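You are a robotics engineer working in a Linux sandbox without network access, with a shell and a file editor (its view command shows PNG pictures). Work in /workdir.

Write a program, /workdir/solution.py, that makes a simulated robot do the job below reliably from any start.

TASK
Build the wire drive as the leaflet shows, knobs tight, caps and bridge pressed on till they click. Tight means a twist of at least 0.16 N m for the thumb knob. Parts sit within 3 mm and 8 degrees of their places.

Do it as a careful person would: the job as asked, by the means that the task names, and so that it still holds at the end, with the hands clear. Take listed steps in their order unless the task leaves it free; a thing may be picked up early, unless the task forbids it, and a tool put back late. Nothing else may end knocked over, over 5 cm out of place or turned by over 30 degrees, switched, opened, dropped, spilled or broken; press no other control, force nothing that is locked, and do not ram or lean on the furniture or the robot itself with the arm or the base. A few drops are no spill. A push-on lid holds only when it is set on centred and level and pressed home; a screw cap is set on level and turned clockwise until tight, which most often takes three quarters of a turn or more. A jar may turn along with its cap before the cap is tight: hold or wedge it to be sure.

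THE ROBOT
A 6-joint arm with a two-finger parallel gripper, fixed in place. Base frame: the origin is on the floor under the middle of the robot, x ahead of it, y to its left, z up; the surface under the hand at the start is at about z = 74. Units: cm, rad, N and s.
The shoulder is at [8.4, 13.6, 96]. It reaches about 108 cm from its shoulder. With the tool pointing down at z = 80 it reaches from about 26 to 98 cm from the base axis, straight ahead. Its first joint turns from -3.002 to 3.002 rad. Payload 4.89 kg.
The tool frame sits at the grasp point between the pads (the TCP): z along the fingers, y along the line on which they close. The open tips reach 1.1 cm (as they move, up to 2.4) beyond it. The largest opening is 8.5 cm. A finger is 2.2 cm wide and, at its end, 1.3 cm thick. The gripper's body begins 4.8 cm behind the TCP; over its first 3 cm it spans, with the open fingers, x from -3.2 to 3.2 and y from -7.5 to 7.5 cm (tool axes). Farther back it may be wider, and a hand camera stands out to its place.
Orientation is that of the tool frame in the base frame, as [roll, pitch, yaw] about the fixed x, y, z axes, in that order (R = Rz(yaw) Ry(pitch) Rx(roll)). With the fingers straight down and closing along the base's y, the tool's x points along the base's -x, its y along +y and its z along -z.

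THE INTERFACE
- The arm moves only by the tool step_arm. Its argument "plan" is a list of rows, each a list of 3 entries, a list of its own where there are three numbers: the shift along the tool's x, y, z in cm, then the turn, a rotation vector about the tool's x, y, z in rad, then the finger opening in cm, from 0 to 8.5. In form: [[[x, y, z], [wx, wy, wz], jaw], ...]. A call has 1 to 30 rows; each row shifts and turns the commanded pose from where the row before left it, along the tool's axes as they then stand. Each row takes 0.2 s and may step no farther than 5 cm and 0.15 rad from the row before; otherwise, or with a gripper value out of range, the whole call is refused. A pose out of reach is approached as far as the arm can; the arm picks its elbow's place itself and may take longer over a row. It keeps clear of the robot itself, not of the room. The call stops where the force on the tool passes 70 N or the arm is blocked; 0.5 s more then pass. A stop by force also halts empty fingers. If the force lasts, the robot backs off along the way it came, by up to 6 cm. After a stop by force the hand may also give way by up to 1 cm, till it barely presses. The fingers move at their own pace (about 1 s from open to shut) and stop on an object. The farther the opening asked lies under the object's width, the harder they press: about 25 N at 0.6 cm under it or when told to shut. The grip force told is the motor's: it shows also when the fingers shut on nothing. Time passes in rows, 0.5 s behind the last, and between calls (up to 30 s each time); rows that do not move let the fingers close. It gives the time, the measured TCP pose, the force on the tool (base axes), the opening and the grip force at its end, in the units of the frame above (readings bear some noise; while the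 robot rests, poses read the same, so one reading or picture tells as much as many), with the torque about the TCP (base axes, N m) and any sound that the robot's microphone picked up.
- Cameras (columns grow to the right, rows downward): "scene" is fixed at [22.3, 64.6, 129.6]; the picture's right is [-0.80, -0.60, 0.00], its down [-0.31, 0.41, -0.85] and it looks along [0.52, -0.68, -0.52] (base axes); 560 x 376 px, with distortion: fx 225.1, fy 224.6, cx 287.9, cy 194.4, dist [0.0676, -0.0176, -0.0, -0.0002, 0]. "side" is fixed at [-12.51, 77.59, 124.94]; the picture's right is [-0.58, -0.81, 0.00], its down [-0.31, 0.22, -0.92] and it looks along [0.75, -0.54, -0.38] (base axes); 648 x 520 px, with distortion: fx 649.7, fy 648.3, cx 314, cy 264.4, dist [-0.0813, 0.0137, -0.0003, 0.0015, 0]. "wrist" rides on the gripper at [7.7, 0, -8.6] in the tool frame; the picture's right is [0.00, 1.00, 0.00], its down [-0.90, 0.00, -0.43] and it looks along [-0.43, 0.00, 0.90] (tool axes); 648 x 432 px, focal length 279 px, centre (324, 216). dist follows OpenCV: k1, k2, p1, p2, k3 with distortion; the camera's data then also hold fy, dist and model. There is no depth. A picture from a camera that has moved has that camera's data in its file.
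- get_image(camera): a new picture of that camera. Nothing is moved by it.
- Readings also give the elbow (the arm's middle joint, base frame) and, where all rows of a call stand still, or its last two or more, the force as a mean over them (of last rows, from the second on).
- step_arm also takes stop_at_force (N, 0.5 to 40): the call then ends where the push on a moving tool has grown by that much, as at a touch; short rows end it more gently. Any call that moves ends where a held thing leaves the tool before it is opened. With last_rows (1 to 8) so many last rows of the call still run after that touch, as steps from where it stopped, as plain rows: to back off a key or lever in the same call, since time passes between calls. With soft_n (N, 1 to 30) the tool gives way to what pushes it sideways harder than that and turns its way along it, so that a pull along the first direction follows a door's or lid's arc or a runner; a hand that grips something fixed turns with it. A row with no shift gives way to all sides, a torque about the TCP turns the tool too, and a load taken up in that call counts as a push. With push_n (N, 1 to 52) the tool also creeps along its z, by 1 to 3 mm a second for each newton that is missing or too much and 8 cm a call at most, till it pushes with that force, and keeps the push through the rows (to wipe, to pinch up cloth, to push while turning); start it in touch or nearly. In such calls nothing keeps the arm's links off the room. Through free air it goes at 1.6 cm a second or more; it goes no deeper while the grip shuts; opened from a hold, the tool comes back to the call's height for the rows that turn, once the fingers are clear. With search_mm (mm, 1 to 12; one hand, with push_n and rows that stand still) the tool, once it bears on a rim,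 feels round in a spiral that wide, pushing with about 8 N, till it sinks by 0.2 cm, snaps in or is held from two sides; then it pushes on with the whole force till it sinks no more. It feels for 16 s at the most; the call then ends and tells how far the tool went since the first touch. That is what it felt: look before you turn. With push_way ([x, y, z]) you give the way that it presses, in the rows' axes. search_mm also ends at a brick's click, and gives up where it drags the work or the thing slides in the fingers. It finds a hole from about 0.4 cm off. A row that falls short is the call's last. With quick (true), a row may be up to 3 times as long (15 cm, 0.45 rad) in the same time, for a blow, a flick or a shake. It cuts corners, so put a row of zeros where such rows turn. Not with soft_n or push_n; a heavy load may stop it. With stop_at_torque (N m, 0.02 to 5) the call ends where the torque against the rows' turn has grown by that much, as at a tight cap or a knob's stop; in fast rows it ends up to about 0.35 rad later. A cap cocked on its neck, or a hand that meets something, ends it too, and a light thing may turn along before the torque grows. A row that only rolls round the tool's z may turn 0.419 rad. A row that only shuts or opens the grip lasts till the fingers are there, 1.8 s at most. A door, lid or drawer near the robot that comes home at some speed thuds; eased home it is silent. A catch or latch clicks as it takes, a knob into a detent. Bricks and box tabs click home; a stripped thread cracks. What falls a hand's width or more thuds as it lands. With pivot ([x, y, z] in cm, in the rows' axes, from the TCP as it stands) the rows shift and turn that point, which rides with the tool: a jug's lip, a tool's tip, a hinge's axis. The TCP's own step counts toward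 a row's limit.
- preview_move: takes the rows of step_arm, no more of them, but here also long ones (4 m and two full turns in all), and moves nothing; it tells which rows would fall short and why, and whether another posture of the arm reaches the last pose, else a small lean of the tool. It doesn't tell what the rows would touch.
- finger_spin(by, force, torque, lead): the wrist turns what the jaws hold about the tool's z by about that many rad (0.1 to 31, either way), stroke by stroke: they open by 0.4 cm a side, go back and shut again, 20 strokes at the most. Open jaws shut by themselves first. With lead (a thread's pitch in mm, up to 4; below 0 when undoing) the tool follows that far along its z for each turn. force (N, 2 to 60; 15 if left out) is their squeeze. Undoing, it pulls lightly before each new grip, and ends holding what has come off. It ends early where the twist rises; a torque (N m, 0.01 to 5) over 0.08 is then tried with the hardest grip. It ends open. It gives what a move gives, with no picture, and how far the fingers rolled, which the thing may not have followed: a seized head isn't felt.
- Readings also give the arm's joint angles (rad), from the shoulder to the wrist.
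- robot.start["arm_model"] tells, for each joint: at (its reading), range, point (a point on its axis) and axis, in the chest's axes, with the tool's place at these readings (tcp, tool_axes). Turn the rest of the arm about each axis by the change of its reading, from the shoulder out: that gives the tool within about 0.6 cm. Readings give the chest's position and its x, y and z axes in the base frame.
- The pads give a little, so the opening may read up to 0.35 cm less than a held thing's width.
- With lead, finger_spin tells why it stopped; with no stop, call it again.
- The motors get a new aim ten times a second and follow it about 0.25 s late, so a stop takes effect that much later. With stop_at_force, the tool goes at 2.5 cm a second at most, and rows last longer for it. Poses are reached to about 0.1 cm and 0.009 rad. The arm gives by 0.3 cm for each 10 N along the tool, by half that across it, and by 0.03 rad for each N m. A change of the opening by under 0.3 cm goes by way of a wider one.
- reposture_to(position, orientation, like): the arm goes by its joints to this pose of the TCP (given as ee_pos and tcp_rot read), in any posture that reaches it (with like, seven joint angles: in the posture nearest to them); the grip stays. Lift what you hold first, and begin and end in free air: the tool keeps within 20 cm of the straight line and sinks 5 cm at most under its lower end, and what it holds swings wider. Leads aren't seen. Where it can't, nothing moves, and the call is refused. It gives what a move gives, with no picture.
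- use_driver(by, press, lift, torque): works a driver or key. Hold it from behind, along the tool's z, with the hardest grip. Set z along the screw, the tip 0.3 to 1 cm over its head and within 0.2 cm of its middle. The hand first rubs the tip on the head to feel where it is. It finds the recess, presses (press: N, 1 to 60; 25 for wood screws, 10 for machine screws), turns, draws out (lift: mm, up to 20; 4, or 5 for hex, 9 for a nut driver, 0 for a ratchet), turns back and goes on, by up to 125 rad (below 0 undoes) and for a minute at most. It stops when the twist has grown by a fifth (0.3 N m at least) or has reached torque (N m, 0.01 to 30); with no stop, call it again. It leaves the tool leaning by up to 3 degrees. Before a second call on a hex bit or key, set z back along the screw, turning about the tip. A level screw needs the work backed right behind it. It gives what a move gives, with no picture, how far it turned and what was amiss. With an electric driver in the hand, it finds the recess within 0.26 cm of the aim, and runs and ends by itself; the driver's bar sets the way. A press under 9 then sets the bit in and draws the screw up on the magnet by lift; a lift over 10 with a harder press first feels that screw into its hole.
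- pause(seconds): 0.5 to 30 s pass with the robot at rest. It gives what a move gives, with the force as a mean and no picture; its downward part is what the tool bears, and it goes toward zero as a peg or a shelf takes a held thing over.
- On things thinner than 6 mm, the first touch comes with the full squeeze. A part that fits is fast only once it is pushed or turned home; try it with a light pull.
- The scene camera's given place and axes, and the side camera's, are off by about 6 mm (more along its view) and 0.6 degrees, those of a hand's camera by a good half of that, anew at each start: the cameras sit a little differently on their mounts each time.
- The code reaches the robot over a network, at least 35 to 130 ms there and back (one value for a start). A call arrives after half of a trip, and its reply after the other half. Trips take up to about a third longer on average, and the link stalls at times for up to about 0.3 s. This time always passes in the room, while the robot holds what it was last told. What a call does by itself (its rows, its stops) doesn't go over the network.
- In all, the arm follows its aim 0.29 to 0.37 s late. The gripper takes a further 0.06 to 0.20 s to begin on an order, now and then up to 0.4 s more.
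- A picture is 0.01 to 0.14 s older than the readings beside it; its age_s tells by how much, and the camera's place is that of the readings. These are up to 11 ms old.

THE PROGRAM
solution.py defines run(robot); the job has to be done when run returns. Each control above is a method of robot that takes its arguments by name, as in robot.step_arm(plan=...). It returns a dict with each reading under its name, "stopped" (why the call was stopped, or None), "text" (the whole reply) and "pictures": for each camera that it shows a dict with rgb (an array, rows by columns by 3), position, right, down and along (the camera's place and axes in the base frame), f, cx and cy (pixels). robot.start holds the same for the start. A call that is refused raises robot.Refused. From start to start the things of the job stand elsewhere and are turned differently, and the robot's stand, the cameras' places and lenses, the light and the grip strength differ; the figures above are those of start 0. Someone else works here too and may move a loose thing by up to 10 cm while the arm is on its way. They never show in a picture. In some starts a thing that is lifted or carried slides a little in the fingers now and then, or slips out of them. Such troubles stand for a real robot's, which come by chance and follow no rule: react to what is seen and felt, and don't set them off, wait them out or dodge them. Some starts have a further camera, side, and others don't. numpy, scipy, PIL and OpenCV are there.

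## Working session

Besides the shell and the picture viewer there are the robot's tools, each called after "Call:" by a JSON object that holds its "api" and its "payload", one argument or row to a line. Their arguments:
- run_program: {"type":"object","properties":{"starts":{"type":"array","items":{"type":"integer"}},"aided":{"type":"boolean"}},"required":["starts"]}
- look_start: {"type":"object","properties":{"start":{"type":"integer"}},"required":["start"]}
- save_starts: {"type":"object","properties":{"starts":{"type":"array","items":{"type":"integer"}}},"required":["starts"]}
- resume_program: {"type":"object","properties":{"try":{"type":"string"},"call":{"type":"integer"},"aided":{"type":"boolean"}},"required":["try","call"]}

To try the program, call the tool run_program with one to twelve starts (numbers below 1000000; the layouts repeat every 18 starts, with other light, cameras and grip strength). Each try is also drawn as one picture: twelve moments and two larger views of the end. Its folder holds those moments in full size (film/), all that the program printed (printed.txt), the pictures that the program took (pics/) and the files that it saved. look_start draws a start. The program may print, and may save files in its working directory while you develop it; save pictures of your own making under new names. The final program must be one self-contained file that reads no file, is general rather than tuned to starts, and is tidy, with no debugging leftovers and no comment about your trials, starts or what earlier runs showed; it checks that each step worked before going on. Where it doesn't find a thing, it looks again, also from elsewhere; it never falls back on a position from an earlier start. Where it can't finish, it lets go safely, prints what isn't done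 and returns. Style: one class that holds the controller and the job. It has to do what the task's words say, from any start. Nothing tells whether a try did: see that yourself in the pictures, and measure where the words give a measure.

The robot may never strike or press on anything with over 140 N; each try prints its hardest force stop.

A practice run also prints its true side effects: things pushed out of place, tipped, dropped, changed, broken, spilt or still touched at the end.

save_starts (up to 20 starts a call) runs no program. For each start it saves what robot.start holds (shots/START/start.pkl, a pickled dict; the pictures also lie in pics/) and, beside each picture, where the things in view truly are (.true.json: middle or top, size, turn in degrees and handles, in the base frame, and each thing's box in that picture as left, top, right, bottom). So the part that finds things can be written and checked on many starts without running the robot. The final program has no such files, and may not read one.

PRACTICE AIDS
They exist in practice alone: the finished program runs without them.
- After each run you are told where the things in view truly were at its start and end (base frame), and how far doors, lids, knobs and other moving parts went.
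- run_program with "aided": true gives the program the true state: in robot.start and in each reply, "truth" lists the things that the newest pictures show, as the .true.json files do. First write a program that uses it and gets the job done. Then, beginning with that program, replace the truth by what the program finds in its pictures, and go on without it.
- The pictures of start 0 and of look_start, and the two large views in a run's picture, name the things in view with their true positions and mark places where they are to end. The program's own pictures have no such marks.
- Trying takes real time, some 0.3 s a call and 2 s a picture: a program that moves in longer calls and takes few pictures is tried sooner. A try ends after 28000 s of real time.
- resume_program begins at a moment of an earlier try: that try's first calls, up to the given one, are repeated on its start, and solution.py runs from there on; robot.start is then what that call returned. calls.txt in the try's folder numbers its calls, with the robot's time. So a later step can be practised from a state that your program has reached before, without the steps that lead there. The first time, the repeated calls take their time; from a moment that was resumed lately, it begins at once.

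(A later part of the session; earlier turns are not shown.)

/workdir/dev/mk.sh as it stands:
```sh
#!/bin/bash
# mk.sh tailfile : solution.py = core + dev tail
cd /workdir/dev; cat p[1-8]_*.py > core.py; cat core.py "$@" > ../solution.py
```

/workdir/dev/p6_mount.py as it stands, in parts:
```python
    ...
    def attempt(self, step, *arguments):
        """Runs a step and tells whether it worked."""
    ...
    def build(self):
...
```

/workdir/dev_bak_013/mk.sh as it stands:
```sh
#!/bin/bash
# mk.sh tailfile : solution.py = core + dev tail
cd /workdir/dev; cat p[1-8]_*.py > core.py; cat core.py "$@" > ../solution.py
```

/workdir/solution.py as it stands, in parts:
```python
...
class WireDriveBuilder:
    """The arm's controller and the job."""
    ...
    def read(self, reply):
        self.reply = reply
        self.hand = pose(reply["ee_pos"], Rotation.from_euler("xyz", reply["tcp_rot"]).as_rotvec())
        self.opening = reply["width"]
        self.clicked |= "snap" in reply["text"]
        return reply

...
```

```bash
cd /workdir/dev; cat p3_motion.py p4_look.py
```

```text
CRUISE = 9.0
CLOSE = 28.0
STAND_OFF = 6.0
KNOB_TWIST = 0.22
ALL_ROUND = (-2.1, 0, 2.1)


class Trouble(Exception):
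    """A step that did not work out."""


class WireDriveBuilder:
    """The arm's controller and the job."""

    def __init__(self, robot):
        self.robot = robot
        self.clicked = False
        self.read(robot.start)
        self.aim = self.hand.copy()
        self.jaw = 8.5
        self.mount = np.eye(4)
        self.bench = 74.0
        self.measure_arm(robot.start)
        self.tone = None
        self.housing = None
        self.leaflet = None
        self.seats = seats()
        self.ground = None
        self.loose = []
        self.mounted = []
        self.upset = []
        self.used_grips = []
        self.held = None
        self.lost_at = None
        self.searches = 0

    # ------------------------------------------------------------ the arm

    def measure_arm(self, start):
        """Takes the link lengths from the arm's model."""
        arm = start["arm_model"]
        points, across = np.array(arm["point"]), np.array(arm["axis"][1])
        along_tool = np.array(arm["axis"][6])
        wrist = points[6] + along_tool * ((points[5] - points[6]) @ along_tool)

        def link(a, b):
            return np.linalg.norm(b - a - across * ((b - a) @ across))

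        self.arm = Record(base=points[0] + start["chest position"], offset=(wrist - points[0]) @ across,
                          plane=(points[4] - points[0]) @ across, upper=link(points[1], points[3]),
                          fore=link(points[3], points[4]), wrist=link(points[4], wrist),
                          hand=np.linalg.norm(arm["tcp"] - wrist))

    def posture(self, hand):
        """The arm's first and last joint, its spare reach and the places of its wrist for a pose of the tool."""
        arm, along = self.arm, hand[:3, 2]
        wrist = hand[:3, 3] - arm.hand * along
        x, y, _ = wrist - arm.base
        swing = np.arctan2(y, x) - np.arcsin(min(1, arm.offset / np.hypot(x, y)))
        across = np.array([-np.sin(swing), np.cos(swing), 0])
        ahead = unit(np.cross(along, across))
        knee = wrist - arm.wrist * ahead
        stretch = np.linalg.norm(knee - arm.offset * across - arm.base)
        roll = np.arctan2(np.cross(-ahead, hand[:3, 0]) @ along, -ahead @ hand[:3, 0])
        return Record(swing=swing, roll=roll, spare=min(arm.upper + arm.fore - stretch, stretch - 14),
                      joints=np.array([wrist - 9 * -along, wrist, knee, knee - (arm.offset - arm.plane) * across]))

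    def reachable(self, hand, spare=1.0):
        posture = self.posture(hand)
        return posture.spare > spare and abs(posture.roll) < 2.85

    def read(self, reply):
        self.reply = reply
        self.hand = pose(reply["ee_pos"], Rotation.from_euler("xyz", reply["tcp_rot"]).as_rotvec())
        self.opening = reply["width"]
        self.clicked |= "snap" in reply["text"]
        return reply

    def send(self, rows, **options):
        """Runs rows and keeps track of the commanded pose, which the arm only approaches."""
        for first in range(0, len(rows), 30):
            self.read(self.robot.step_arm(plan=rows[first:first + 30], **options))
            if self.reply["stopped"]:
                break
        for shift, turn, _ in rows:
            self.aim = self.aim @ pose(shift, turn)
        astray = rotvec(self.hand @ inverse(self.aim))
        self.aim = pose(turn=astray * (0.3 if np.linalg.norm(astray) < 0.009 else 1)) @ self.aim
        self.aim[:3, 3] = self.hand[:3, 3]
        if self.held and (self.opening < self.held.width - 0.45 or "left the tool" in (self.reply["stopped"] or "")):
            self.lose(self.held.kind, self.hand[:3, 3], "slipped out of the fingers")
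        return self.reply

    def lose(self, kind, place, what):
        """Notes that a part now lies somewhere near a place, any way up."""
        self.held, self.lost_at = None, place
        self.upset.append(kind)
        raise Trouble(f"the {kind.name} {what}")

    def coordinates(self, hand):
        """Place, yaw and lean, with the yaw unwound to suit the last joint's range."""
        yaw, lean = yaw_and_lean(hand)
        posture = self.posture(hand)
        near = posture.swing - posture.roll
        return np.r_[hand[:3, 3], near + wrap(yaw - near), lean]

    def rows_through(self, goals, stride):
        rows, last, here = [], self.aim, self.coordinates(self.aim)
        for goal in goals:
            there = self.coordinates(goal)
            way = there - here
            count = int(max(np.linalg.norm(way[:3]) / stride, (abs(way[3]) + np.linalg.norm(way[4:])) / 0.14)) + 1
            for step in range(1, count + 1):
                point = here + way * step / count
                hand = hand_pose(point[:3], point[3], point[4:])
                change = inverse(last) @ hand
                rows.append([change[:3, 3].tolist(), rotvec(change).tolist(), self.jaw])
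                last = hand
            here = there
        return rows

    def still(self, count):
        return [[[0, 0, 0], [0, 0, 0], self.jaw]] * count

    def move(self, *goals, jaw=None, stride=4.8, rest=0, **options):
        if jaw is not None:
            self.jaw = float(np.clip(jaw, 0, 8.5))
        return self.send(self.rows_through(goals, stride) + self.still(rest), **options)

    def servo(self, goal, tolerance, tries=5):
        """Corrects the pose until it is within a tolerance sideways."""
        for _ in range(tries):
            off = inverse(goal) @ self.hand
            if np.hypot(*off[:2, 3]) < tolerance and abs(off[2, 3]) < 0.12 and np.linalg.norm(rotvec(off)) < 0.007:
                break
            self.move(goal, stop_at_force=12)

    def picture(self):
        return make_view(self.robot.get_image(camera="wrist")["pictures"]["wrist"], self.mount, self.opening)

    def viewpoint(self, target, distance, yaw, lean=(0, 0), aside=0.0):
        """The pose of the tool that shows a target above the fingers, or aside of that and so at a slant."""
        hand = hand_pose((0, 0, 0), yaw, lean)
        return shifted(hand, np.array(target) - apply(hand @ CAMERA, distance * unit(np.array([aside, -0.24, 1]))))

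    def survey_poses(self, turn):
        """Poses in three arcs round the shoulder from which the camera sees all that is within reach."""
        poses = []
        for radius, lean, bearings in ((46, -0.25, (-0.4, 0.25, 0.9)), (60, 0.0, (0.95, 0.5, 0.05, -0.4)),
                                       (76, 0.2, (-0.45, -0.1, 0.25, 0.6, 0.9))):
            for bearing in np.add(bearings, turn):
                out = np.array([np.cos(bearing), np.sin(bearing)])
                place = np.r_[self.arm.base[:2] + radius * out, self.bench + 33]
                poses.append(hand_pose(place, bearing, lean * out[::-1] * (1, -1)))
        return poses

    # ------------------------------------------------------------ keeping clear

    def fixtures(self):
        """The shapes and poses of the housing, the leaflet and the parts that are mounted."""
        things = [(HOUSING, self.housing), (HOUSING_FOOT, self.housing), (LEAFLET_STAND, self.leaflet)]
        return [thing for thing in things if thing[1] is not None] + [(seat.kind, seat.frame) for seat in self.mounted]

    def obstacles(self, without=None):
        things = self.fixtures() + [(part.kind, part.frame) for part in self.loose if part is not without]
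        return np.vstack([apply(frame, shape.points) for shape, frame in things])

    def clearance(self, hand, opening, points):
        """The least gap between points and the gripper, or between points or the bench and the wrist."""
        local, joints = apply(inverse(hand), points), self.posture(hand).joints
        near = (np.abs(local[:, :2]) < 13).all(1) & (local[:, 2] < 5)
        high = points[points[:, 2] > joints[:, 2].min() - 10]
        wrist = np.linalg.norm(high[:, None] - joints, axis=2).min(initial=joints[:, 2].min() - self.bench) - 7
        return min(wrist, gap_to(hand_boxes(opening), local[near]))

    def over(self, hand):
        """A pose at travelling height, above another as nearly as the arm can."""
        low = lowest(hand, self.jaw)
        if self.held:
            low = min(low, apply(hand @ self.held.frame, self.held.kind.corners)[:, 2].min())
        hand = raised(hand, max(0, self.bench + CRUISE - low))
        inward = unit((self.arm.base - hand[:3, 3]) * (1, 1, 0))
        return next((shifted(hand, inward * by) for by in np.arange(0, 15, 0.5)
                     if self.posture(shifted(hand, inward * by)).spare > 0.3), hand)

    def path_gap(self, way):
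        """The least gap between the leaflet and the hand, with what it holds, along a way."""
        points, gaps = apply(self.leaflet, LEAFLET_STAND.points), []
        for start, end in zip(map(self.coordinates, way), map(self.coordinates, way[1:])):
            count = 2 + int(np.linalg.norm((end - start) * (1, 1, 1, 10, 20, 20)) / 3)
            for point in np.linspace(start, end, count):
                hand = hand_pose(point[:3], point[3], point[4:])
                gaps.append(self.clearance(hand, self.jaw, points))
                if self.held:
                    corners = apply(self.held.frame, self.held.kind.corners)
                    gaps.append(gap_to([np.c_[corners.min(0), corners.max(0)]], apply(inverse(hand), points)))
        return min(gaps)

    def travel(self, goal, jaw=None):
        """Goes up, across and down to a pose, passing in front of the leaflet."""
        if jaw is not None:
            self.jaw = jaw
        start, end = self.over(self.aim), self.over(goal)
        way = [start, end]
        if self.leaflet is not None:
            enough = min(3, self.path_gap([start, start]) - 0.3, self.path_gap([end, end]) - 0.3)
            for lane in np.arange(max(start[0, 3], end[0, 3]), 45, -4):
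                if self.path_gap(way) >= enough:
                    break
                way = [start, *(shifted(hand, (min(0, lane - hand[0, 3]), 0, 0)) for hand in (start, end)), end]
        return self.move(*way, goal, stride=2.4 if self.held else 4.8, rest=1)

    # ------------------------------------------------------------ looking

    def look_from(self, hands):
        views = []
        for hand in hands:
            self.travel(hand, jaw=0)
            views.append(self.picture())
        return views

    def survey(self):
        """Finds the housing and the leaflet, calibrates the camera on the housing and lists the parts."""
        views = []
        self.move(raised(self.aim, max(0, self.bench + 33 - self.aim[2, 3])), jaw=0)
        for turn in (0.0, 0.2, -0.2):
            views += self.look_from(self.survey_poses(turn))
            self.tone = bench_tone(views)
            for view in views:
                view.colours = colours(view, self.tone)
            self.housing, self.leaflet = find_housing(views, self.bench), find_leaflet(views, self.bench)
            if self.housing is not None and self.leaflet is not None:
                break
        if self.housing is None:
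            raise Trouble("the housing was not found")
        views += self.measure_housing()
        views = [make_view(view.picture, self.mount, view.opening) for view in views]
        if self.leaflet is not None:
            self.leaflet = refine(views, LEAFLET, self.leaflet, (1, 1, 0, 0, 0, 0.1), widths=(3, 2, 1.2, 0.8))
        for seat in self.seats:
            seat.frame = self.housing @ seat.place
        self.study(views)
        self.ground = ConvexHull(self.obstacles()[:, :2]).equations

    def measure_housing(self):
        hands = [self.viewpoint(apply(self.housing, (x, 0, 0)), distance, yaw_of(self.housing) + PI / 2 + yaw, lean)
                 for x, distance, yaw, lean in ((0, 32, 0, (0, 0)), (-6, 19, -1.4, (0, 0)), (0, 26, -2.4, (0, 0)),
                                                (4, 22, -0.7, (0, -0.3)), (-5, 21, 0, (0.35, 0)),
                                                (5, 21, 0.4, (-0.35, 0)), (6, 19, 1.6, (0, 0)), (0, 24, 2.6, (0, 0)))]
        views = self.look_from(hand for hand in hands
                               if self.reachable(hand) and self.clearance(hand, 0, self.obstacles()) > 2.5)
        self.housing, self.mount = calibrate(views, self.housing, self.mount)
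        if agreement(views, HOUSING, self.housing) < 0.35:
            raise Trouble("the housing could not be measured")
        self.bench = self.housing[2, 3] - HOUSING_HEIGHT
        return views

    def study(self, views):
        """Brings the list of loose parts up to date with new pictures."""
        fixtures = self.fixtures()
        for view in views:
            view.colours, view.open = colours(view, self.tone), view.free.copy()
        for shape, frame in fixtures:
            rule_out(views, shape, frame)
        doubtful = []
        for part in self.loose:
            near = showing(views, middle_of(part), part.kind.radius)
            match, sight = overlap(near, part.kind, part.frame)
            closer = near and distance_to(near[0], middle_of(part)) < min(CLOSE, 0.75 * part.distance)
            if sight > 0.7 and (match < 0.65 or closer) and not part.examined:
                doubtful.append((part, near))
            else:
                rule_out(views, part.kind, part.frame)
        kinds = [kind for kind in KINDS if any(seat.kind is kind for seat in self.open_seats())]
        found = find_parts(views, self.bench, kinds, self.upset, fixtures)
        for part, near in doubtful:
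            if any(np.linalg.norm(middle_of(new) - middle_of(part)) < 2.5 for new in found):
                self.forget(part)
            else:
                self.remeasure(part, near)
        self.loose += found

    def remeasure(self, part, views):
        """Fits a known part to the edges in new pictures, or forgets it if it is no longer there."""
        frame = settle(views, part.kind, part.frame, self.fixtures(), 0.5)
        distance = distance_to(views[0], middle_of(part))
        if agreement(views, part.kind, frame, self.fixtures()) < 0.55:
            self.forget(part)
        elif distance < max(CLOSE, part.distance):
            part.frame, part.distance = frame, distance

    def forget(self, part):
        self.loose = [other for other in self.loose if other is not part]

    def open_seats(self):
        return [seat for seat in self.seats if seat not in self.mounted]

    def look_at(self, spot, distance, bearings, slant=0.55):
        """Pictures of a spot at a slant, from those bearings that the arm can take, counted from its own."""
        out, points, hands = unit((spot - self.arm.base)[:2]), self.obstacles(), []
        for bearing in np.arctan2(out[1], out[0]) + np.array(bearings):
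            tries = (self.viewpoint(spot, distance + back, bearing, lean * out[::-1] * (1, -1), aside)
                     for lean, aside, back in product((0, 0.25, 0.5, -0.3), (slant, -slant), (0, 5, 10)))
            hands += islice((hand for hand in tries if self.reachable(hand) and self.clearance(hand, 0, points) > 2), 1)
        return self.look_from(hands)

    def look_at_work(self):
        """Pictures of the whole housing, from the same four places each time."""
        return self.look_at(apply(self.housing, (0, 0, 1)), 27, (-2.35, -0.8, 0.8, 2.35), slant=0.5)

    def examine(self, part):
        """Looks at a part from three sides and from above, to tell whether it is one and which way up it lies."""
        spot = middle_of(part)
        views = self.look_at(spot, 21, ALL_ROUND) + self.look_at(spot, 24, (0,), slant=0)
        self.forget(part)
        self.study(views)
        if views and all(np.linalg.norm(middle_of(other) - spot) > 2 for other in self.loose):
            self.loose.append(part)
            self.remeasure(part, views)
        for other in self.loose:
            other.examined |= np.linalg.norm(middle_of(other) - spot) < 3

    def missing(self, kind):
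        return sum(part.kind is kind for part in self.loose) < sum(seat.kind is kind for seat in self.open_seats())

    def search_views(self, kind):
        """Pictures from round the place where a part was lost, and then of the whole bench from ever new places."""
        if self.lost_at is not None:
            spot, self.lost_at = np.r_[self.lost_at[:2], self.bench], None
            yield self.look_at(spot, 30, ALL_ROUND)
            yield self.look_at(spot, 42, (-1, 1))
        self.upset.append(kind)
        self.searches += 1
        self.loose = [part for part in self.loose if part.examined or part.kind.colour != kind.colour]
        yield self.look_from(self.survey_poses(wrap(0.17 * self.searches, 0.45)))
        yield self.look_at(self.housing[:3, 3], 30, (-2.4, -0.8, 0.8, 2.4))

    def search(self, kind):
        for views in self.search_views(kind):
            known = list(self.loose)
            self.study(views)
            for part in sorted(self.loose, key=lambda part: -part.mark):
                if part.kind is kind and part in self.loose and part not in known:
                    self.examine(part)
                    if not self.missing(kind):
                        break
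            if not self.missing(kind):
                return
        raise Trouble(f"the {kind.name} was not found")
```

```bash
cd /workdir/dev; cat p5_pick.py p6_mount.py
```

```text
    # ------------------------------------------------------------ picking up

    def room_for(self, hand, width, points):
        """The widest opening with which the hand can come to a pose, and a mark for how much room it has."""
        if not (self.reachable(hand) and self.reachable(backed(hand, STAND_OFF), 0.5)):
            return None
        for margin in (1.4, 1.0, 0.7):
            gap = self.clearance(hand, width + margin, points)
            if gap > 0.3:
                gap = min(gap, self.clearance(backed(hand, STAND_OFF / 2), width + margin, points))
                return Record(opening=width + margin, mark=margin + min(gap, 1.0)) if gap > 0.3 else None
        return None

    def plan_mounting_grip(self, part, seat):
        """The best way to take an upright part so that it can go straight to its seat, or None."""
        if part.frame[2, 2] < 0.99:
            return None
        points, plans = self.obstacles(part), []
        for grip in seat.grips:
            if not self.reachable(seat.frame @ grip):
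                continue
            for turn in np.arange(part.kind.symmetry) * 2 * PI / part.kind.symmetry:
                frame = part.frame @ pose(turn=turn)
                plan = self.room_for(frame @ grip, seat.width, points)
                if plan:
                    rolls = [self.posture(hand).roll for hand in (self.aim, frame @ grip, seat.frame @ grip)]
                    plan.mark -= 0.1 * abs(rolls[1] - rolls[0]) + 0.05 * abs(rolls[2] - rolls[1])
                    plan.mark -= max(0, np.abs(rolls[1:]).max() - 2.3)
                    plan.turn, plan.grip, plan.width = pose(turn=turn), grip, seat.width
                    plan.flat, plan.rest = part.kind in FLAT_SIDED, None
                    plans.append(plan)
        return max(plans, key=lambda plan: plan.mark, default=None)

    def other_grips(self, part):
        """All poses of the hand, upright or leaning, in which it can close on a part as it lies."""
        own = apply(part.frame, part.kind.points)
        for pinch in part.kind.pinches:
            across, square = part.frame[:3, :3] @ pinch.axis, pose(apply(part.frame, pinch.point))
            if abs(across[2]) > 0.6:
                continue
            sideways = unit(np.cross(across, (0, 0, -1)))
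            square[:3, :3] = np.c_[sideways, across, np.cross(sideways, across)]
            wide = own[np.abs((own - square[:3, 3]) @ across) > pinch.width / 2 + 0.08]
            reach, fingers = finger_reach(pinch.width), finger_boxes(pinch.width + 0.3)
            for lean, offset in product(np.linspace(-0.96, 0.96, 13), (0, 0.5, -0.5, 0.85, -0.85)):
                for depth in (0.8, 0.6, 0.45, 0.3, 0.15):
                    hand = square @ pose(turn=(0, lean, 0)) @ pose((offset, 0, depth - reach))
                    if lowest(hand, pinch.width + 0.7) > self.bench + 0.25 \
                            and gap_to(fingers, apply(inverse(hand), wide)) > 0.12:
                        lever = abs(np.cross(middle_of(part) - square[:3, 3], across)[2])
                        mark = depth - 0.6 * abs(offset) - abs(lean) - abs(across[2]) - 0.05 * lever
                        yield Record(hand=hand, pinch=pinch, mark=mark)
                        break

    @staticmethod
    def best_rest(part, grip):
        """The most upright rest to which a grip can bring a part, or None.

        A squat part may be let go a little above the bench and at a slant, short of the turn that it needs.
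        """
        kind, found = part.kind, []
        for rest in kind.rests:
            up, size = part.frame[:3, :3] @ rest[2, :3], np.ptp(apply(rest, kind.corners), axis=0)
            axis, angle = unit(np.cross(up, (0, 0, 1))), np.arccos(min(1, up[2]))
            gain, squat = 5 * (rest[2, 2] - part.frame[2, 2]), min(1.3, size[:2].min() / size[2])
            for short in np.arange(0, min(angle, squat) / 3 + 0.01, 0.1) if angle < 2.2 else ():
                slanted = lying(kind, pose(turn=axis * (angle - short)) @ part.frame)
                hand = slanted @ inverse(part.frame) @ grip.hand
                fall = max(0, 0.15 - lowest(hand, grip.pinch.width + 1))
                if hand[2, 2] < -0.5 and fall < 0.9 * squat:
                    found.append(Record(rest=lying(kind, pose(turn=axis * angle) @ part.frame), slanted=slanted,
                                        mark=gain + 3 * (gain > 1) - 4 * short - 4 * fall - hand[2, 2]))
        return max(found, key=lambda choice: choice.mark, default=None)

    def shifting_grips(self, part):
        """The grips with which a part can be put down again, the best first. One that was used before counts less."""
        grips = []
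        for grip in self.other_grips(part):
            plan = self.best_rest(part, grip)
            if plan:
                plan.turn, plan.grip = np.eye(4), inverse(part.frame) @ grip.hand
                plan.width, plan.flat = grip.pinch.width, grip.pinch.flat
                plan.mark += grip.mark - 0.7 * sum(np.abs(plan.grip - used).max() < 0.5 for used in self.used_grips)
                grips.append(plan)
        return sorted(grips, key=lambda grip: -grip.mark)

    def plan_shifting_grip(self, part, grips):
        """The best of some grips for a part that is too far, too hemmed in or toppled, or None."""
        points, plans = self.obstacles(part), []
        for grip in grips:
            if any(plan.mark > grip.mark + 2.1 for plan in plans) or len(plans) == 40:
                break
            hand = part.frame @ grip.grip
            room = self.room_for(hand, grip.width, points)
            if room and lowest(hand, room.opening) > self.bench + 0.15:
                effort = 0.05 * abs(self.posture(hand).roll) + 0.15 * np.linalg.norm(rotvec(inverse(self.aim) @ hand))
                plans.append(Record(**{**vars(grip), "opening": room.opening, "mark": grip.mark + room.mark - effort}))
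        return max(plans, key=lambda plan: plan.mark, default=None)

    def choose(self, seat):
        """A loose part for a seat and a plan for taking it. One that lies on the housing comes first."""
        parts = sorted((part for part in self.loose if part.kind is seat.kind), key=lambda part: -part.mark)
        parts = [part for part in parts if middle_of(part)[2] > self.housing[2, 3]] \
            or parts[:sum(other.kind is seat.kind for other in self.open_seats())]
        parts.sort(key=lambda part: np.linalg.norm(middle_of(part) - self.aim[:3, 3]))
        for planner in (lambda part: self.plan_mounting_grip(part, seat),
                        lambda part: self.plan_shifting_grip(part, self.shifting_grips(part))):
            for part in parts:
                plan = planner(part)
                if plan:
                    return part, plan
        self.lost_at = middle_of(parts[0])
        self.forget(parts[0])
        raise Trouble(f"the {seat.kind.name} lies where the fingers cannot take it")

    def fetch(self, seat):
        """Looks closely at a part for a seat and takes it, first shifting or righting it if need be."""
        kind, seen_from = seat.kind, np.eye(4)
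        for _ in range(16):
            if self.missing(kind):
                self.search(kind)
            part, plan = self.choose(seat)
            stand = backed(part.frame @ plan.turn @ plan.grip, STAND_OFF)
            off, seen_from = inverse(stand) @ seen_from, np.eye(4)
            if kind in self.upset and not part.examined:
                self.lost_at = middle_of(part)
                self.examine(part)
            elif np.linalg.norm(off[:3, 3]) > 1.2 or np.linalg.norm(rotvec(off)) > 0.3 or part.distance > CLOSE + 5:
                self.travel(stand, jaw=plan.opening)
                self.look_over(part)
                seen_from = self.hand
            else:
                self.grasp(part, plan)
                if plan.rest is None:
                    return
                self.used_grips.append(plan.grip)
                self.set_down(seat, plan.rest, plan.slanted)
        raise Trouble(f"no good hold was found on the {kind.name}")

    def look_over(self, part):
        """Measures a part from close by and notes what has changed round it."""
        view, self.lost_at = self.picture(), middle_of(part)
        if part.examined or part.distance < CLOSE:
            self.remeasure(part, [view])
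        self.study([view])
        if part in self.loose and part.distance > CLOSE:
            self.remeasure(part, [view])

    def grasp(self, part, plan):
        hand = part.frame @ plan.turn @ plan.grip
        self.move(backed(hand, STAND_OFF - 1), jaw=plan.opening)
        self.move(hand, stride=0.5, stop_at_force=6)
        self.forget(part)
        if (inverse(hand) @ self.hand)[2, 3] < -0.35:
            self.lose(part.kind, middle_of(part), "was not where the fingers came down")
        self.servo(hand, 0.12, 2)
        self.move(jaw=plan.width - 1.0, rest=1)
        if abs(self.opening - plan.width) > 0.3 or self.reply["grip_force"] < 10:
            self.move(jaw=plan.opening, rest=1)
            self.lose(part.kind, middle_of(part), "was not between the fingers")
        off = inverse(self.hand) @ hand
        within = pose((off[0, 3], 0, off[2, 3]), rotvec(off) * (0, 1, 0) if plan.flat else rotvec(off))
        self.held = Record(kind=part.kind, frame=within @ inverse(plan.grip), width=self.opening, flat=plan.flat,
                           origin=part)
        view = self.picture()
        self.held.shape = traced(view, part.kind, view.hand @ self.held.frame)
        self.move(raised(self.aim, 1.5), stride=1)

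    def release(self, margin=0.6):
        """Opens a little and draws back along the fingers."""
        width, self.held = self.opening, None
        self.move(jaw=width + margin, rest=1)
        self.move(backed(self.aim, 3), stride=1)

    def free_spots(self, kind, points):
        """Spots of the bench between the things on it and well within reach, the clearest and nearest first."""
        spots = block(np.arange(36, 100, 2.0), np.arange(-50, 80, 2.0), (self.bench,))
        spots = spots[(spots[:, :2] @ self.ground[:, :2].T + self.ground[:, 2]).max(1) < -2]
        reach = np.linalg.norm((spots - self.arm.base)[:, :2], axis=1)
        spots = spots[(reach > 48) & (reach < 88 - kind.radius)]
        room = KDTree(points[:, :2]).query(spots[:, :2])[0]
        cost = np.linalg.norm(spots - self.hand[:3, 3], axis=1) - 12 * np.minimum(room, max(kind.radius + 2, 7))
        return spots[np.argsort(cost)][:150]

    def free_place(self, seat, rest, slanted):
        """The held part where it can next be taken well, or else where it came from, and the hand that puts it there."""
        kind, points, upright = self.held.kind, self.obstacles(), rest[2, 2] > 0.99
        grips = [] if upright else self.shifting_grips(Record(kind=kind, frame=raised(rest, self.bench)))
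        righting = [grip for grip in grips if grip.rest[2, 2] > rest[2, 2] + 0.2][:12]
        now = yaw_of(self.hand @ self.held.frame @ inverse(slanted))
        for spot, turn in product(self.free_spots(kind, points), (0, 0.8, -0.8, 1.6, -1.6, 2.4, -2.4, PI)):
            part = Record(kind=kind, frame=pose(spot, now + turn) @ rest, mark=2, distance=np.inf, examined=False)
            hand = pose(spot, now + turn) @ slanted @ inverse(self.held.frame)
            if self.reachable(hand, 3) and self.reachable(backed(hand, STAND_OFF), 3) \
                    and self.reachable(self.over(hand)) and self.clearance(hand, self.opening + 1, points) > 1:
                plan = self.plan_mounting_grip(part, seat) or self.plan_shifting_grip(part, righting)
                if plan and plan.mark > 1.5 or not (upright or righting):
                    return part, hand
        return self.held.origin, self.held.origin.frame @ inverse(self.held.frame)

    def set_down(self, seat, rest, slanted):
        """Puts the held part on the bench, to be taken anew."""
        part, hand = self.free_place(seat, rest, slanted)
        least = max(-0.8, self.bench + 0.15 - lowest(hand, self.opening + 1))
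        self.travel(raised(hand, max(least, 0) + 1.5))
        self.move(raised(hand, least), stride=0.2, stop_at_force=3)
        self.loose.append(part)
        self.release(1.0)

    # ------------------------------------------------------------ mounting

    def check_hold(self):
        """Measures how far the part has slid down in the fingers; False if it no longer sits as it was taken."""
        held, view = self.held, self.picture()
        about, supposed = backed(view.hand, 0.6 - finger_reach(self.opening)), view.hand @ held.frame
        yaw = 0 if held.flat or held.kind.symmetry == ROUND else 0.02
        tilt = 0.06 if held.kind.radius > 3 else 0
        slid = sweep([view], held.shape, raised(supposed, -0.4), (0, 0, 0.6, 0, tilt, 0), about=about, count=17)
        fits = [refine([view], held.shape, supposed, (0.005, 0.01, 0.01, 0, 0, yaw), about=about),
                refine([view], held.shape, slid, (0.005, 0.01, 0.3, 0, tilt / 6, yaw), about=about)]
        marks = [agreement([view], held.shape, fit) for fit in fits]
        held.frame = inverse(view.hand) @ fits[int(marks[1] > marks[0] + 0.17)]
        return max(marks) > 0.45

    def height(self, seat):
        """How high the held part stands over its seat."""
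        return (inverse(seat.frame) @ self.hand @ self.held.frame)[2, 3]

    def is_down(self, seat):
        return self.clicked and seat.kind in SNAPPING or self.height(seat) < seat.depth + 0.17

    def descend(self, seat, force):
        stop = seat.depth if seat.kind is PRESSURE_ROLL else seat.depth - 0.4
        self.move(raised(self.aim, stop - self.height(seat)), stride=0.13, stop_at_force=force)

    def ease_down(self, seat):
        """Shifts the hand so that the held part no longer binds sideways, and lowers it further."""
        force = np.array(self.send(self.still(2))["ft_force"])
        self.move(shifted(self.aim, np.clip(force, -8, 8) * (0.02, 0.02, 0)))
        self.descend(seat, 9)

    def twist(self, seat, way):
        """Turns the held part about its own z under a light push, till it sinks or its far end has gone a way.

        The pivot is put beyond the part's axis to make up for the give of the arm.
        """
        top, turn = self.height(seat), self.held.frame[:3, 2] * np.sign(way) * 0.033 / seat.kind.radius
        for _ in range(round(abs(way) / 0.1)):
            self.read(self.robot.step_arm(plan=[[[0, 0, 0], turn.tolist(), self.jaw]] * 3, push_n=3.5,
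                                          pivot=(self.held.frame[:3, 3] * (1.9, 1.9, 1)).tolist()))
            self.aim = self.hand.copy()
            if self.height(seat) < top - 0.16:
                return True
        return False

    def lower(self, seat):
        """Lowers the held part onto its seat, feeling for the way where it meets a rim; True once it is down."""
        self.servo(raised(seat.frame @ inverse(self.held.frame), seat.entry + 0.25), 0.05)
        self.descend(seat, 8)
        if not self.is_down(seat) and self.height(seat) > seat.entry - 0.25:
            self.send(self.still(3), push_n=8, search_mm=3)
        if not self.is_down(seat) and self.height(seat) < seat.entry + 0.2:
            if seat.kind not in RED_ARMS or self.height(seat) > 0.6:
                self.ease_down(seat)
            if seat.kind.symmetry < ROUND and seat.kind not in SNAPPING:
                off_stop = np.sign(seat.place[0, 3] * (0.37 - self.height(seat))) or 1
                for way in (0.4, -0.8, 0.8):
                    if not self.is_down(seat) and self.twist(seat, way * off_stop):
                        self.ease_down(seat)
        return self.is_down(seat) or seat.kind in SNAPPING and self.height(seat) < seat.entry - 0.25

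    def insert(self, seat):
        self.clicked = False
        self.travel(raised(seat.frame @ inverse(self.held.frame), seat.entry + 1.5))
        for _ in range(2):
            if not self.check_hold():
                break
            if self.lower(seat):
                return
            self.move(raised(self.aim, seat.entry + 1 - self.height(seat)), stride=0.6, rest=1)
        raise Trouble(f"the {seat.kind.name} did not go onto its seat")

    def press_home(self, seat):
        for force in (10, 14, 18):
            if self.clicked:
                return
            self.send(self.still(5), push_n=force)
        if not self.clicked:
            raise Trouble(f"the {seat.kind.name} did not click")

    def screw_tight(self, seat):
        """Turns the knob till it is tight, and tells by how many radians the fingers rolled."""
        place, self.held, rolled = apply(seat.frame, (0, 0, inverse(self.held.frame)[2, 3] + 0.4)), None, 0
        for _ in range(5):
            self.read(self.robot.finger_spin(by=20, force=15, torque=KNOB_TWIST, lead=1))
            self.aim, self.jaw = self.hand.copy(), seat.width + 1.2
            rolled += self.reply["fingers rolled"]
            if "twist" in (self.reply["stopped"] or ""):
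                return rolled
            if self.opening < seat.width - 0.6:
                self.lose(KNOB, place, "left its stud")
            self.servo(hand_pose(place, yaw_and_lean(self.hand)[0]), 0.08)
        raise Trouble("the thumb knob did not come tight")

    def seating(self, seat, views):
        """Where a part is seen near its seat, how surely, and how surely it is seen in its very place."""
        kind, others = seat.kind, [(other.kind, other.frame) for other in self.mounted]
        lean = 0.12 if kind.radius > 4.5 else 0
        frame = sweep(views, kind, raised(seat.frame, 0.4), (0, 0, 0.7, 0, lean, lean), others, seat.frame, 13)
        frame = refine(views, kind, frame, (0.03, 0.03, 0.3, 0.02, max(lean, 0.02), lean), others, seat.frame)
        home = refine(views, kind, seat.frame, (0.03, 0.03, 0.03, 0.003, 0.003, 0.005), others, seat.frame)
        return Record(kind=kind, frame=frame, mark=agreement(views, kind, frame, others), distance=0, examined=True,
                      off=np.linalg.norm(apply(frame, kind.middle) - apply(seat.frame, kind.middle)),
                      home=agreement(views, kind, home, others))

    def inspect(self, seat):
        """Looks at a part on its seat from two sides, and leaves it to be taken again if it is amiss."""
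        views = [self.picture()] + self.look_at(apply(seat.frame, seat.kind.middle), 19, (-1.1, 1.1))
        seen = self.seating(seat, views)
        if seen.off > 0.28 and seen.mark > max(0.5, seen.home + 0.1):
            self.loose.append(seen)
            raise Trouble(f"the {seat.kind.name} is not down on its seat")
        if seen.home < 0.4:
            self.lose(seat.kind, seat.frame[:3, 3], "is not on its seat")

    def mount_part(self, seat):
        """One step of the leaflet. A click or a long run of the thread proves it; else the camera has to."""
        self.fetch(seat)
        self.insert(seat)
        if seat.kind is KNOB:
            proven = self.screw_tight(seat) > 28
            self.move(backed(self.aim, 3), stride=1)
        else:
            if seat.kind in SNAPPING:
                self.press_home(seat)
            proven = seat.kind in SNAPPING
            self.release()
        self.move(backed(self.aim, 2.5), rest=1)
        if not proven:
            self.inspect(seat)
        self.mounted.append(seat)
        self.used_grips = []

    def recover(self, seat):
        """Comes clear of the work and puts down what the hand still holds."""
        if self.held:
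            self.move(raised(self.aim, 4), stride=1)
            level = self.hand @ self.held.frame
            rest = self.held.kind.rests[0] if level[2, 2] > 0.95 else lying(self.held.kind, level)
            self.set_down(seat, rest, rest)
        else:
            self.move(backed(self.aim, 4), stride=1)

    def attempt(self, step, *arguments):
        """Runs a step and tells whether it worked."""
        try:
            step(*arguments)
        except (Trouble, self.robot.Refused) as trouble:
            print(trouble)
            return False
        return True

    def build(self):
        if any(self.attempt(self.survey) for _ in range(2)):
            for seat in self.seats:
                for _ in range(6):
                    if self.attempt(self.mount_part, seat):
                        break
                    self.attempt(self.recover, seat)
                else:
                    break
        self.attempt(self.move, raised(self.over(self.aim), 6))
        left = [seat.kind.name for seat in self.open_seats()]
        print("Not mounted: " + ", ".join(left) if left else "The wire drive is built.")
```

```bash
cd /workdir/dev; cat tail_log.py tail_drop.py tail_tumble.py w4.py ld.py dbg.py ev.sh; ls; ls /workdir; ls /workdir/runs 2>/dev/null | tail -30
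```

```text
# ======== development logging ========
import pickle, time, functools, traceback
np.set_printoptions(suppress=True, linewidth=250, precision=2)
LOG=open('log.txt','w'); DEPTH=[0]; B=[None]
def log(*a): print(' '*DEPTH[0]+' '.join(str(x) for x in a),file=LOG,flush=True)
def short(x):
    if isinstance(x,Record):
        if hasattr(x,'entry'): return f'<{x.kind.name} {x.place[0,3]:.1f}>'
        if hasattr(x,'kind'): return f'<{x.kind.name} {apply(x.frame,x.kind.middle).round(1)} up{x.frame[2,2]:.1f} m{getattr(x,"mark",0):.2f}>'
        if hasattr(x,'name'): return x.name
        if hasattr(x,'picture'): return f'pic{x.picture.get("n")}'
        return '{'+' '.join(f'{k}={v:.2f}' for k,v in vars(x).items() if isinstance(v,float))+'}'
    if isinstance(x,(list,tuple)): return '['+' '.join(short(y) for y in x[:20])+']'
    if isinstance(x,np.ndarray): return str(x[:3,3].round(1) if x.ndim==2 else x.round(1))
    return f'{x:.2f}' if isinstance(x,float) else str(x)
class Link:
    def __init__(s,robot): s.r=robot; s.start=robot.start; s.n=0; s.truth=[]; s.Refused=robot.Refused
    def __getattr__(s,name):
        def call(**k):
            r=getattr(s.r,name)(**k); s.n+=1; b=B[0]
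            if name=='get_image':
                s.truth=r.get('truth',[]); p=r['pictures'][k['camera']]; p['n']=s.n
                PICS[s.n]=dict(opening=b.opening,hand=b.hand,held=b.held and (b.held.kind.name,b.held.frame.copy()),truth=s.truth)
            elif 'pivot' in k: pass
            elif r.get('stopped') or 'heard' in r or 'out of reach' in r['text'] or set(k)-{'plan','stop_at_force'}:
                h=''
                if b.held and getattr(b,'cur',None):
                    hand=pose(r["ee_pos"],Rotation.from_euler("xyz",r["tcp_rot"]).as_rotvec()); h=(inverse(b.cur.frame)@hand@b.held.frame)[:3,3]
                st=(r.get('stopped') or '')
                st='touch' if 'changed by as much' in st else st[:110]
                log('.',s.n,name,{a:v for a,v in k.items() if a!='plan'},h,'F',r['ft_force'],'w',r['width'],st,[l[:150] for l in r['text'].split('\n') if l.split(':')[0] not in ('time','ee_pos','tcp_rot','ft_force','wrist_torque','width','grip_force','joint angles','elbow','chest position','chest axes','stops so far','stopped','mean force') and not l.startswith(('joints allow','stopped in'))] or '')
            return r
        return call
PICS={}
def truth_of(b,kind,near):
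    T=[t for t in b.robot.truth if t['name']==kind.name]
    return min(T,key=lambda t:np.linalg.norm(np.array(t['centre'])-near)) if T else None
def truth_off(b,kind,frame,ref):
    c=apply(frame,(kind.corners.min(0)+kind.corners.max(0))/2); t=truth_of(b,kind,c)
    if not t: return ''
    a=np.degrees(wrap(np.radians(t['yaw']+90*(kind is TENSIONER))-yaw_of(frame),2*PI/kind.symmetry))
    return f"TRUE{ref[:3,:3].T@(np.array(t['centre'])-c)} yaw{a if kind.symmetry<ROUND else 0:.0f} tilt{t['tilt']}"
_agreement=agreement; MARKS=[]
def agreement(*a,**k):
    MARKS.append(_agreement(*a,**k)); return MARKS[-1]
SNAPS={}
def snap(b):
    d={k:v for k,v in vars(b).items() if k in 'aim jaw mount bench tone housing leaflet ground lost_at searches used_grips'.split()}
    d['arm']=vars(b.arm); d['loose']=[{**vars(p),'kind':KINDS.index(p.kind)} for p in b.loose]
    d['mounted']=[b.seats.index(x) for x in b.mounted]; d['upset']=[KINDS.index(k) for k in b.upset]
    SNAPS[b.robot.n]=pickle.dumps(d); pickle.dump(SNAPS,open('snaps.pkl','wb'))
def restore(b,d):
    vars(b).update(d); b.arm=Record(**d['arm']); b.loose=[Record(**{**p,'kind':KINDS[p['kind']]}) for p in d['loose']]
    b.mounted=[b.seats[i] for i in d['mounted']]; b.upset=[KINDS[i] for i in d['upset']]
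    for x in b.seats: x.frame=b.housing@x.place
    if b.ground is None: b.ground=ConvexHull(np.vstack([b.obstacles()[:,:2],block((45,92),(-35,65),(0,))[:,:2]])).equations
    pickle.dump(dict(housing=b.housing,leaflet=b.leaflet,mount=b.mount,tone=b.tone),open('cal.pkl','wb'))
def wrapm(name):
    f=getattr(WireDriveBuilder,name)
    def g(b,*a,**k):
        if name=='mount_part': snap(b); b.cur=a[0]; log('#',b.robot.n,short(a),'t',b.reply['time'],'cpu',round(time.process_time()))
        if name in('search','recover','examine'): log(name,b.robot.n,short(a))
        if name=='set_down': log(name,'up',a[1][2,:3])
        before=list(b.loose); h0=b.held and b.held.frame.copy(); DEPTH[0]+=1
        try: r=f(b,*a,**k)
        except Trouble as e:
            if not hasattr(e,'told'): e.told=1; log('!!',b.robot.n,name,e,b.hand[:3,3],'t',b.reply['time'],b.reply['stopped'])
            raise
        finally: DEPTH[0]-=1
        if name=='study':
            new=[p for p in b.loose if p not in before]; gone=[p for p in before if p not in b.loose]
            same=[(p,q) for p in new for q in gone if p.kind is q.kind and np.linalg.norm(middle_of(p)-middle_of(q))<0.4]
            new=[p for p in new if all(p is not x for x,_ in same)]; gone=[p for p in gone if all(p is not x for _,x in same)]
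            if new or gone: log('study',short(a[0][:1]),'+',short(new) if len(new)<8 else f'{len(new)} minmark {min(p.mark for p in new):.2f} odd '+str([(k.name,n) for k in KINDS if (n:=sum(p.kind is k for p in b.loose)-sum(x.kind is k for x in b.open_seats()))]),'-',short(gone))
        if name=='survey': log('housing',b.housing[:3,3],b.mount[:3,3]); pickle.dump(dict(housing=b.housing,leaflet=b.leaflet,mount=b.mount,tone=b.tone),open('cal.pkl','wb'))
        if name=='grasp': log('grasp t',b.reply['time'],short(a[0]),short(a[1]),'lean',np.linalg.norm(yaw_and_lean(b.hand)[1]).round(2),'' if a[1].rest is None else ('pinch',inverse(a[1].grip)[:3,:3].T[:,1].round(1),apply(a[1].grip,(0,0,finger_reach(a[1].width))).round(1)),'w',b.opening,b.reply['grip_force'],truth_off(b,a[0].kind,a[0].frame,b.hand))
        if name=='check_hold': log('hold',b.robot.n,r,np.array(MARKS[-2:]),(b.held.frame-h0)[:3,3],rotvec(b.held.frame@inverse(h0)),truth_off(b,b.held.kind,b.hand@b.held.frame,b.hand))
        if name=='examine': log('examined',[(short(p),p.frame[2,:3],truth_off(b,p.kind,p.frame,np.eye(4))) for p in b.loose if p not in before and p.examined])
        if name in('lower','twist','ease_down'): log(name,r,(inverse(b.cur.frame)@b.hand@b.held.frame)[:3,3],b.reply['ft_force'])
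        if 0 and name in('lower','twist'): log(name,r,(inverse(a[0].frame)@b.hand@b.held.frame)[:3,3])
        if name=='seating': log('seating',short(a),short(r),truth_off(b,a[0].kind,a[0].frame,b.housing))
        return r
    setattr(WireDriveBuilder,name,g)
for n in 'mount_part search set_down recover study survey grasp check_hold lower twist seating fetch insert press_home screw_tight examine inspect ease_down'.split():
    if hasattr(WireDriveBuilder,n): wrapm(n)
def run(robot):
    b=WireDriveBuilder(Link(robot)); B[0]=b
    try: MAIN(b)
    except Exception: log(traceback.format_exc()); raise
    finally:
        log('END',len(b.mounted),'t',b.reply['time'],'cpu',round(time.process_time())); pickle.dump(PICS,open('pics.pkl','wb'))
def MAIN(b): b.build()
def MAIN(b):
    b.survey(); seed=int(abs(b.robot.start['pictures']['wrist']['rgb'].sum()))%100000; rng=np.random.default_rng(seed)
    first={67:0,68:5,69:9,70:12}.get(START(b),0); OUT=[]
    for seat in b.seats[:first]:
        for _ in range(3):
            if b.attempt(b.mount_part,seat): break
            b.attempt(b.recover,seat)
    before=b.look_at_work()
    for seat in b.open_seats()[::1 if first else 2]:
        b.cur=seat; log('#',b.robot.n,short(seat))
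        if not any(b.attempt(b.fetch,seat) for _ in range(2)): continue
        try:
            h=seat.frame@inverse(b.held.frame); h[:2,3]=apply(b.housing,(rng.uniform(-12,12),rng.uniform(-5,5),0))[:2]
            b.travel(b.over(pose(h[:3,3],rng.uniform(-.5,.5))@pose(-h[:3,3])@h))
        except Trouble: pass
        b.release(1.5); after=b.look_at_work()
        OUT.append(dict(kind=KINDS.index(seat.kind),before=[v.picture['n'] for v in before],after=[v.picture['n'] for v in after],mounted=[b.seats.index(x) for x in b.mounted],at=h[:3,3]))
        log('DROPPED',h[:3,3],[(t['centre'],t['tilt']) for t in b.robot.truth if t['name']==seat.kind.name])
        before=after; b.seats=[x for x in b.seats if x is not seat]; pickle.dump(OUT,open('drops.pkl','wb'))
def START(b):
    ys={round(t['centre'][1]) for t in b.robot.start['truth'] if t['name']=='inlet guide'}
    return {28:67,42:68,30:69,69:70}.get(ys.pop() if ys else 0,0)
def MAIN(b):
    b.survey(); rng=np.random.default_rng(int(abs(b.robot.start['pictures']['wrist']['rgb'].sum()))%100000)
    order=[b.seats[i] for i in ORDER]
    for seat in order:
        b.cur=seat; log('#',b.robot.n,short(seat),'t',b.reply['time'],'cpu',round(time.process_time()))
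        try:
            b.fetch(seat)
            p,hand=b.free_place(seat,seat.kind.rests[0],seat.kind.rests[0])
            for k in range(50):
                a=rng.choice([0,PI])+rng.normal()*0.4 if seat.kind.symmetry<=2 else rng.uniform(0,2*PI)
                ax=p.frame[:3,:3]@np.array([np.cos(a),np.sin(a),0]); c=apply(p.frame,seat.kind.middle)
                h=pose(c,ax*rng.uniform(1.0,1.35))@pose(-c)@hand
                h=raised(h,b.bench+rng.uniform(4,10)-lowest(h,b.opening+2))
                if b.reachable(h,3) and b.reachable(b.over(h),3) and b.clearance(h,5,b.obstacles())>3: break
            b.travel(h); b.release(2.0)
            try: b.lose(seat.kind,c,'test drop')
            except Trouble: pass
            b.picture(); log('DROPPED',[(t['centre'],t['tilt']) for t in b.robot.truth if t['name']==seat.kind.name])
            b.attempt(b.search,seat.kind)
            twins=sorted((p for p in b.loose if p.kind is seat.kind),key=lambda p:np.linalg.norm(middle_of(p)-c))
            allseats=b.seats; b.seats=[x for x in b.seats if x is seat or x.kind is not seat.kind]
            for p in twins[1:]: p.mark=0
            for k in range(3):
                if b.attempt(b.fetch,seat): break
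                b.attempt(b.recover,seat)
            b.seats=allseats
            if b.held:
                b.picture(); log('RESULT',truth_off(b,b.held.kind,b.hand@b.held.frame,b.hand))
                b.set_down(seat,seat.kind.rests[0],seat.kind.rests[0]); b.upset=[]; b.used_grips=[]
            else: log('RESULT FAILED')
        except Trouble as e:
            log('RESULT trouble',e); b.attempt(b.recover,seat)
ORDER=[14,14,14,12,3,8,8,2,1]
from ld import *
def cases():
    for r in ('020_start67','020_start68','020_start69','020_start70'):
        R=run(r)
        for c in pickle.load(open(R.d+'/drops.pkl','rb')):
            k=G.KINDS[c['kind']]
            T=lambda ns:{tuple(t['centre']):t for n in ns for t in R.pics[n]['truth'] if t['name']==k.name}
            old=T(c['before']); new=[t for p,t in T(c['after']).items() if all(np.linalg.norm(np.subtract(p,q))>1 for q in old)]
            t=min(new,key=lambda t:np.linalg.norm(np.subtract(t['centre'],c['at']))) if new else None
            yield r,R,c,k,t
if __name__=='__main__':
    for i,(r,R,c,k,t) in enumerate(cases()):
        print(i,r[-2:],k.name,len(c['before']),len(c['after']),t and (G.apply(G.inverse(R.cal['housing']),t['centre']).round(1),t['tilt']))
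        if i==12: sheet([gam(R.view(n).image,0.8)[:,:,::-1] for n in c['after']],2)
from dbg import *
import core as G, os
def run(r):
    d=glob.glob(f'/workdir/runs/{r}*')[0]
    R=G.Record(d=d,cal=pickle.load(open(d+'/cal.pkl','rb')),pics=pickle.load(open(d+'/pics.pkl','rb')))
    R.files=dict(zip(sorted(R.pics),sorted(f for f in glob.glob(d+'/pics/*_wrist.png') if '/000_' not in f)))
    def view(n):
        v=G.make_view(loadpic(R.files[n]),R.cal['mount'],R.pics[n]['opening']); v.info=R.pics[n]; v.n=n; return v
    R.view=view; return R
def builder(R,call):
    class Rb: start=pickle.load(open('/workdir/shots/0/start.pkl','rb'))
    b=G.WireDriveBuilder(Rb); d=pickle.loads(pickle.load(open(R.d+'/snaps.pkl','rb'))[call])
    vars(b).update(d); b.arm=G.Record(**d['arm']); b.loose=[G.Record(**{**p,'kind':G.KINDS[p['kind']]}) for p in d['loose']]
    b.mounted=[b.seats[i] for i in d['mounted']]; b.upset=[G.KINDS[i] for i in d['upset']]; b.hand=b.aim.copy()
    for x in b.seats: x.frame=b.housing@x.place
    return b
import sys,pickle,cv2,numpy as np
sys.path.insert(0,'/workdir/dev')
np.set_printoptions(suppress=True, linewidth=200, precision=3)
def gam(im,g=0.6): return (255*(np.clip(im,0,255)/255.)**g).astype(np.uint8)
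def overlay(G,view,items,size=(480,360),pad=14,others=(),full=False):
    E=[G.edges_in(view,s,f,others,2) for s,f in items]; E=[e for e in E if e]
    P=np.vstack([G.project(view,G.apply(f,s.corners)) for s,f in items])
    lo=np.clip(P.min(0)-pad,0,[600,400]);hi=np.clip(P.max(0)+pad,40,[648,432])
    if full: lo=np.zeros(2);hi=np.array([648,432.])
    k=min(size[0]/(hi-lo)[0],size[1]/(hi-lo)[1]); c=(lo+hi)/2
    M=np.array([[-k,0,size[0]/2+k*c[0]],[0,-k,size[1]/2+k*c[1]]])
    im=cv2.warpAffine(gam(view.image)[:,:,::-1].copy(),M,size,flags=cv2.INTER_CUBIC)
    for e in E:
        for p,r in zip(e.pixels@M[:,:2].T+M[:,2],e.rim):
            cv2.circle(im,(int(p[0]*16),int(p[1]*16)),14,(0,255,0) if r else (255,255,0),-1,cv2.LINE_AA,4)
    return im
def label(im,t):
    cv2.putText(im,t,(3,14),0,0.45,(0,0,0),3); cv2.putText(im,t,(3,14),0,0.45,(255,255,255),1); return im
def sheet(ims,n,name='/workdir/a.png'):
    ims=list(ims)
    while len(ims)%n: ims.append(np.zeros_like(ims[0]))
    cv2.imwrite(name,np.vstack([np.hstack(ims[i:i+n]) for i in range(0,len(ims),n)]))
def solidfit(G,groups,shape):
    """per solid: shifts of the six bounding faces"""
    for k,c in enumerate(list(shape.solids)+list(shape.holes)):
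        lo,hi=c.min(0),c.max(0); A=[];b=[];w=[]
        for views,frame in groups:
            for e in G.gather(views,shape,frame,(),6):
                o,s=G.nearest_edges(e,2.0); m=shape.owner[e.ids]==k
                t=(shape.points[e.ids][m]-lo)/np.maximum(hi-lo,1e-6); sl=e.slope[m]@frame[:3,:3]
                A.append(np.c_[sl*(1-t),sl*t]);b.append(o[m]);w.append(s[m]**2)
        A=np.vstack(A);b=np.concatenate(b);w=np.concatenate(w);x=np.zeros(6)
        for wd in (2,1.2,0.8,0.6,0.5,0.5):
            ww=w/(1+((b-A@x)/wd)**2)**2; x=np.linalg.solve(A.T*ww@A+np.eye(6)*30,A.T*ww@b)
        print(k,len(b),'lo',lo.round(2),'hi',hi.round(2),'-> lo',(lo+x[:3]).round(2),'hi',(hi+x[3:]).round(2))
import json,glob
def loadpic(f):
    j=json.load(open(f[:-4]+'.json')); j['rgb']=cv2.imread(f)[:,:,::-1].copy(); return j
def paint(c):
    return (255*np.clip(c['red'][...,None]*[0,0,1]+c['blue'][...,None]*[1,.3,0]+c['green'][...,None]*[0,1,0]+c['yellow'][...,None]*[0,1,1]+c['grey'][...,None]*[.6,.6,.6]+c['pale'][...,None]*[.4,.4,.4],0,1)).astype(np.uint8)
#!/bin/bash
# ev.sh run : only the eventful lines
for d in /workdir/runs/$1*; do echo "== $d"; awk '
/^#/{h=$0;next}
/!!|search|study|twist [TN]|push_n|lower False|hold.*False|END|Traceback|Error|retake|mark=0.[0-5]|off=0.[2-9]|off=[1-9]|hold.*\] \[.* 0\.[2-9][0-9]*\] \[|force on the tool/{ if(h!=""){print h;h=""} print }' $d/log.txt | grep -v 'minmark' | sed -e 's/stopped in row [0-9]*: //; s/; the commanded pose.*//; s/step_arm //' | cut -c1-${2:-170}; done
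base0.py
base1.py
cal0.py
core.py
dbg.py
ev.sh
geo.py
hold.py
ld.py
mk.sh
mkresume.py
p1_geom.py
p2_find.py
p3_motion.py
p4_look.py
p5_pick.py
p6_mount.py
st.py
t1.py
t10.py
t11.py
t2.py
t3.py
t4.py
t5.py
t6.py
t7.py
t8.py
t9.py
tail_drop.py
tail_log.py
tail_resume.py
tail_survey.py
tail_tumble.py
tail_x1.py
tail_x2.py
tail_x3.py
truth.py
tv.sh
u1.py
u2.py
u3.py
u4.py
u5.py
u6.py
u7.py
u8.py
u9.py
v1.py
v2.py
v3.py
v4.py
v5.py
v6.py
v7.py
w1.py
w2.py
w3.py
w4.py
a.png
b.png
dev
dev_bak_013
m0.png
m1.png
pics
runs
shots
solution.py
start0
013_start28
013_start29
014_start30
014_start31
015_start32
015_start33
016_start45
016_start47
016_start48
016_start49
016_start50
016_start51
016_start52
016_start53
017_start47
018_start48
019_start55
019_start56
019_start57
019_start58
019_start59
019_start60
019_start61
019_start62
019_start64
019_start65
020_start67
020_start68
020_start69
020_start70
```

```bash
cd /workdir/dev; cat > p8_run.py <<'EOF'


def run(robot):
    WireDriveBuilder(robot).build()
EOF
sed -i 's/for _ in range(6):\n                    if self.attempt(self.mount_part/X/' p6_mount.py
python - <<'EOF'
s=open('p6_mount.py').read()
s=s.replace("""                for _ in range(6):
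                    if self.attempt(self.mount_part, seat):""","""                for _ in range(8):
                    if self.attempt(self.mount_part, seat):""")
open('p6_mount.py','w').write(s)
EOF
bash mk.sh tail_log.py; python -c "import ast;ast.parse(open('/workdir/solution.py').read())"
```

```text
(no output)
```

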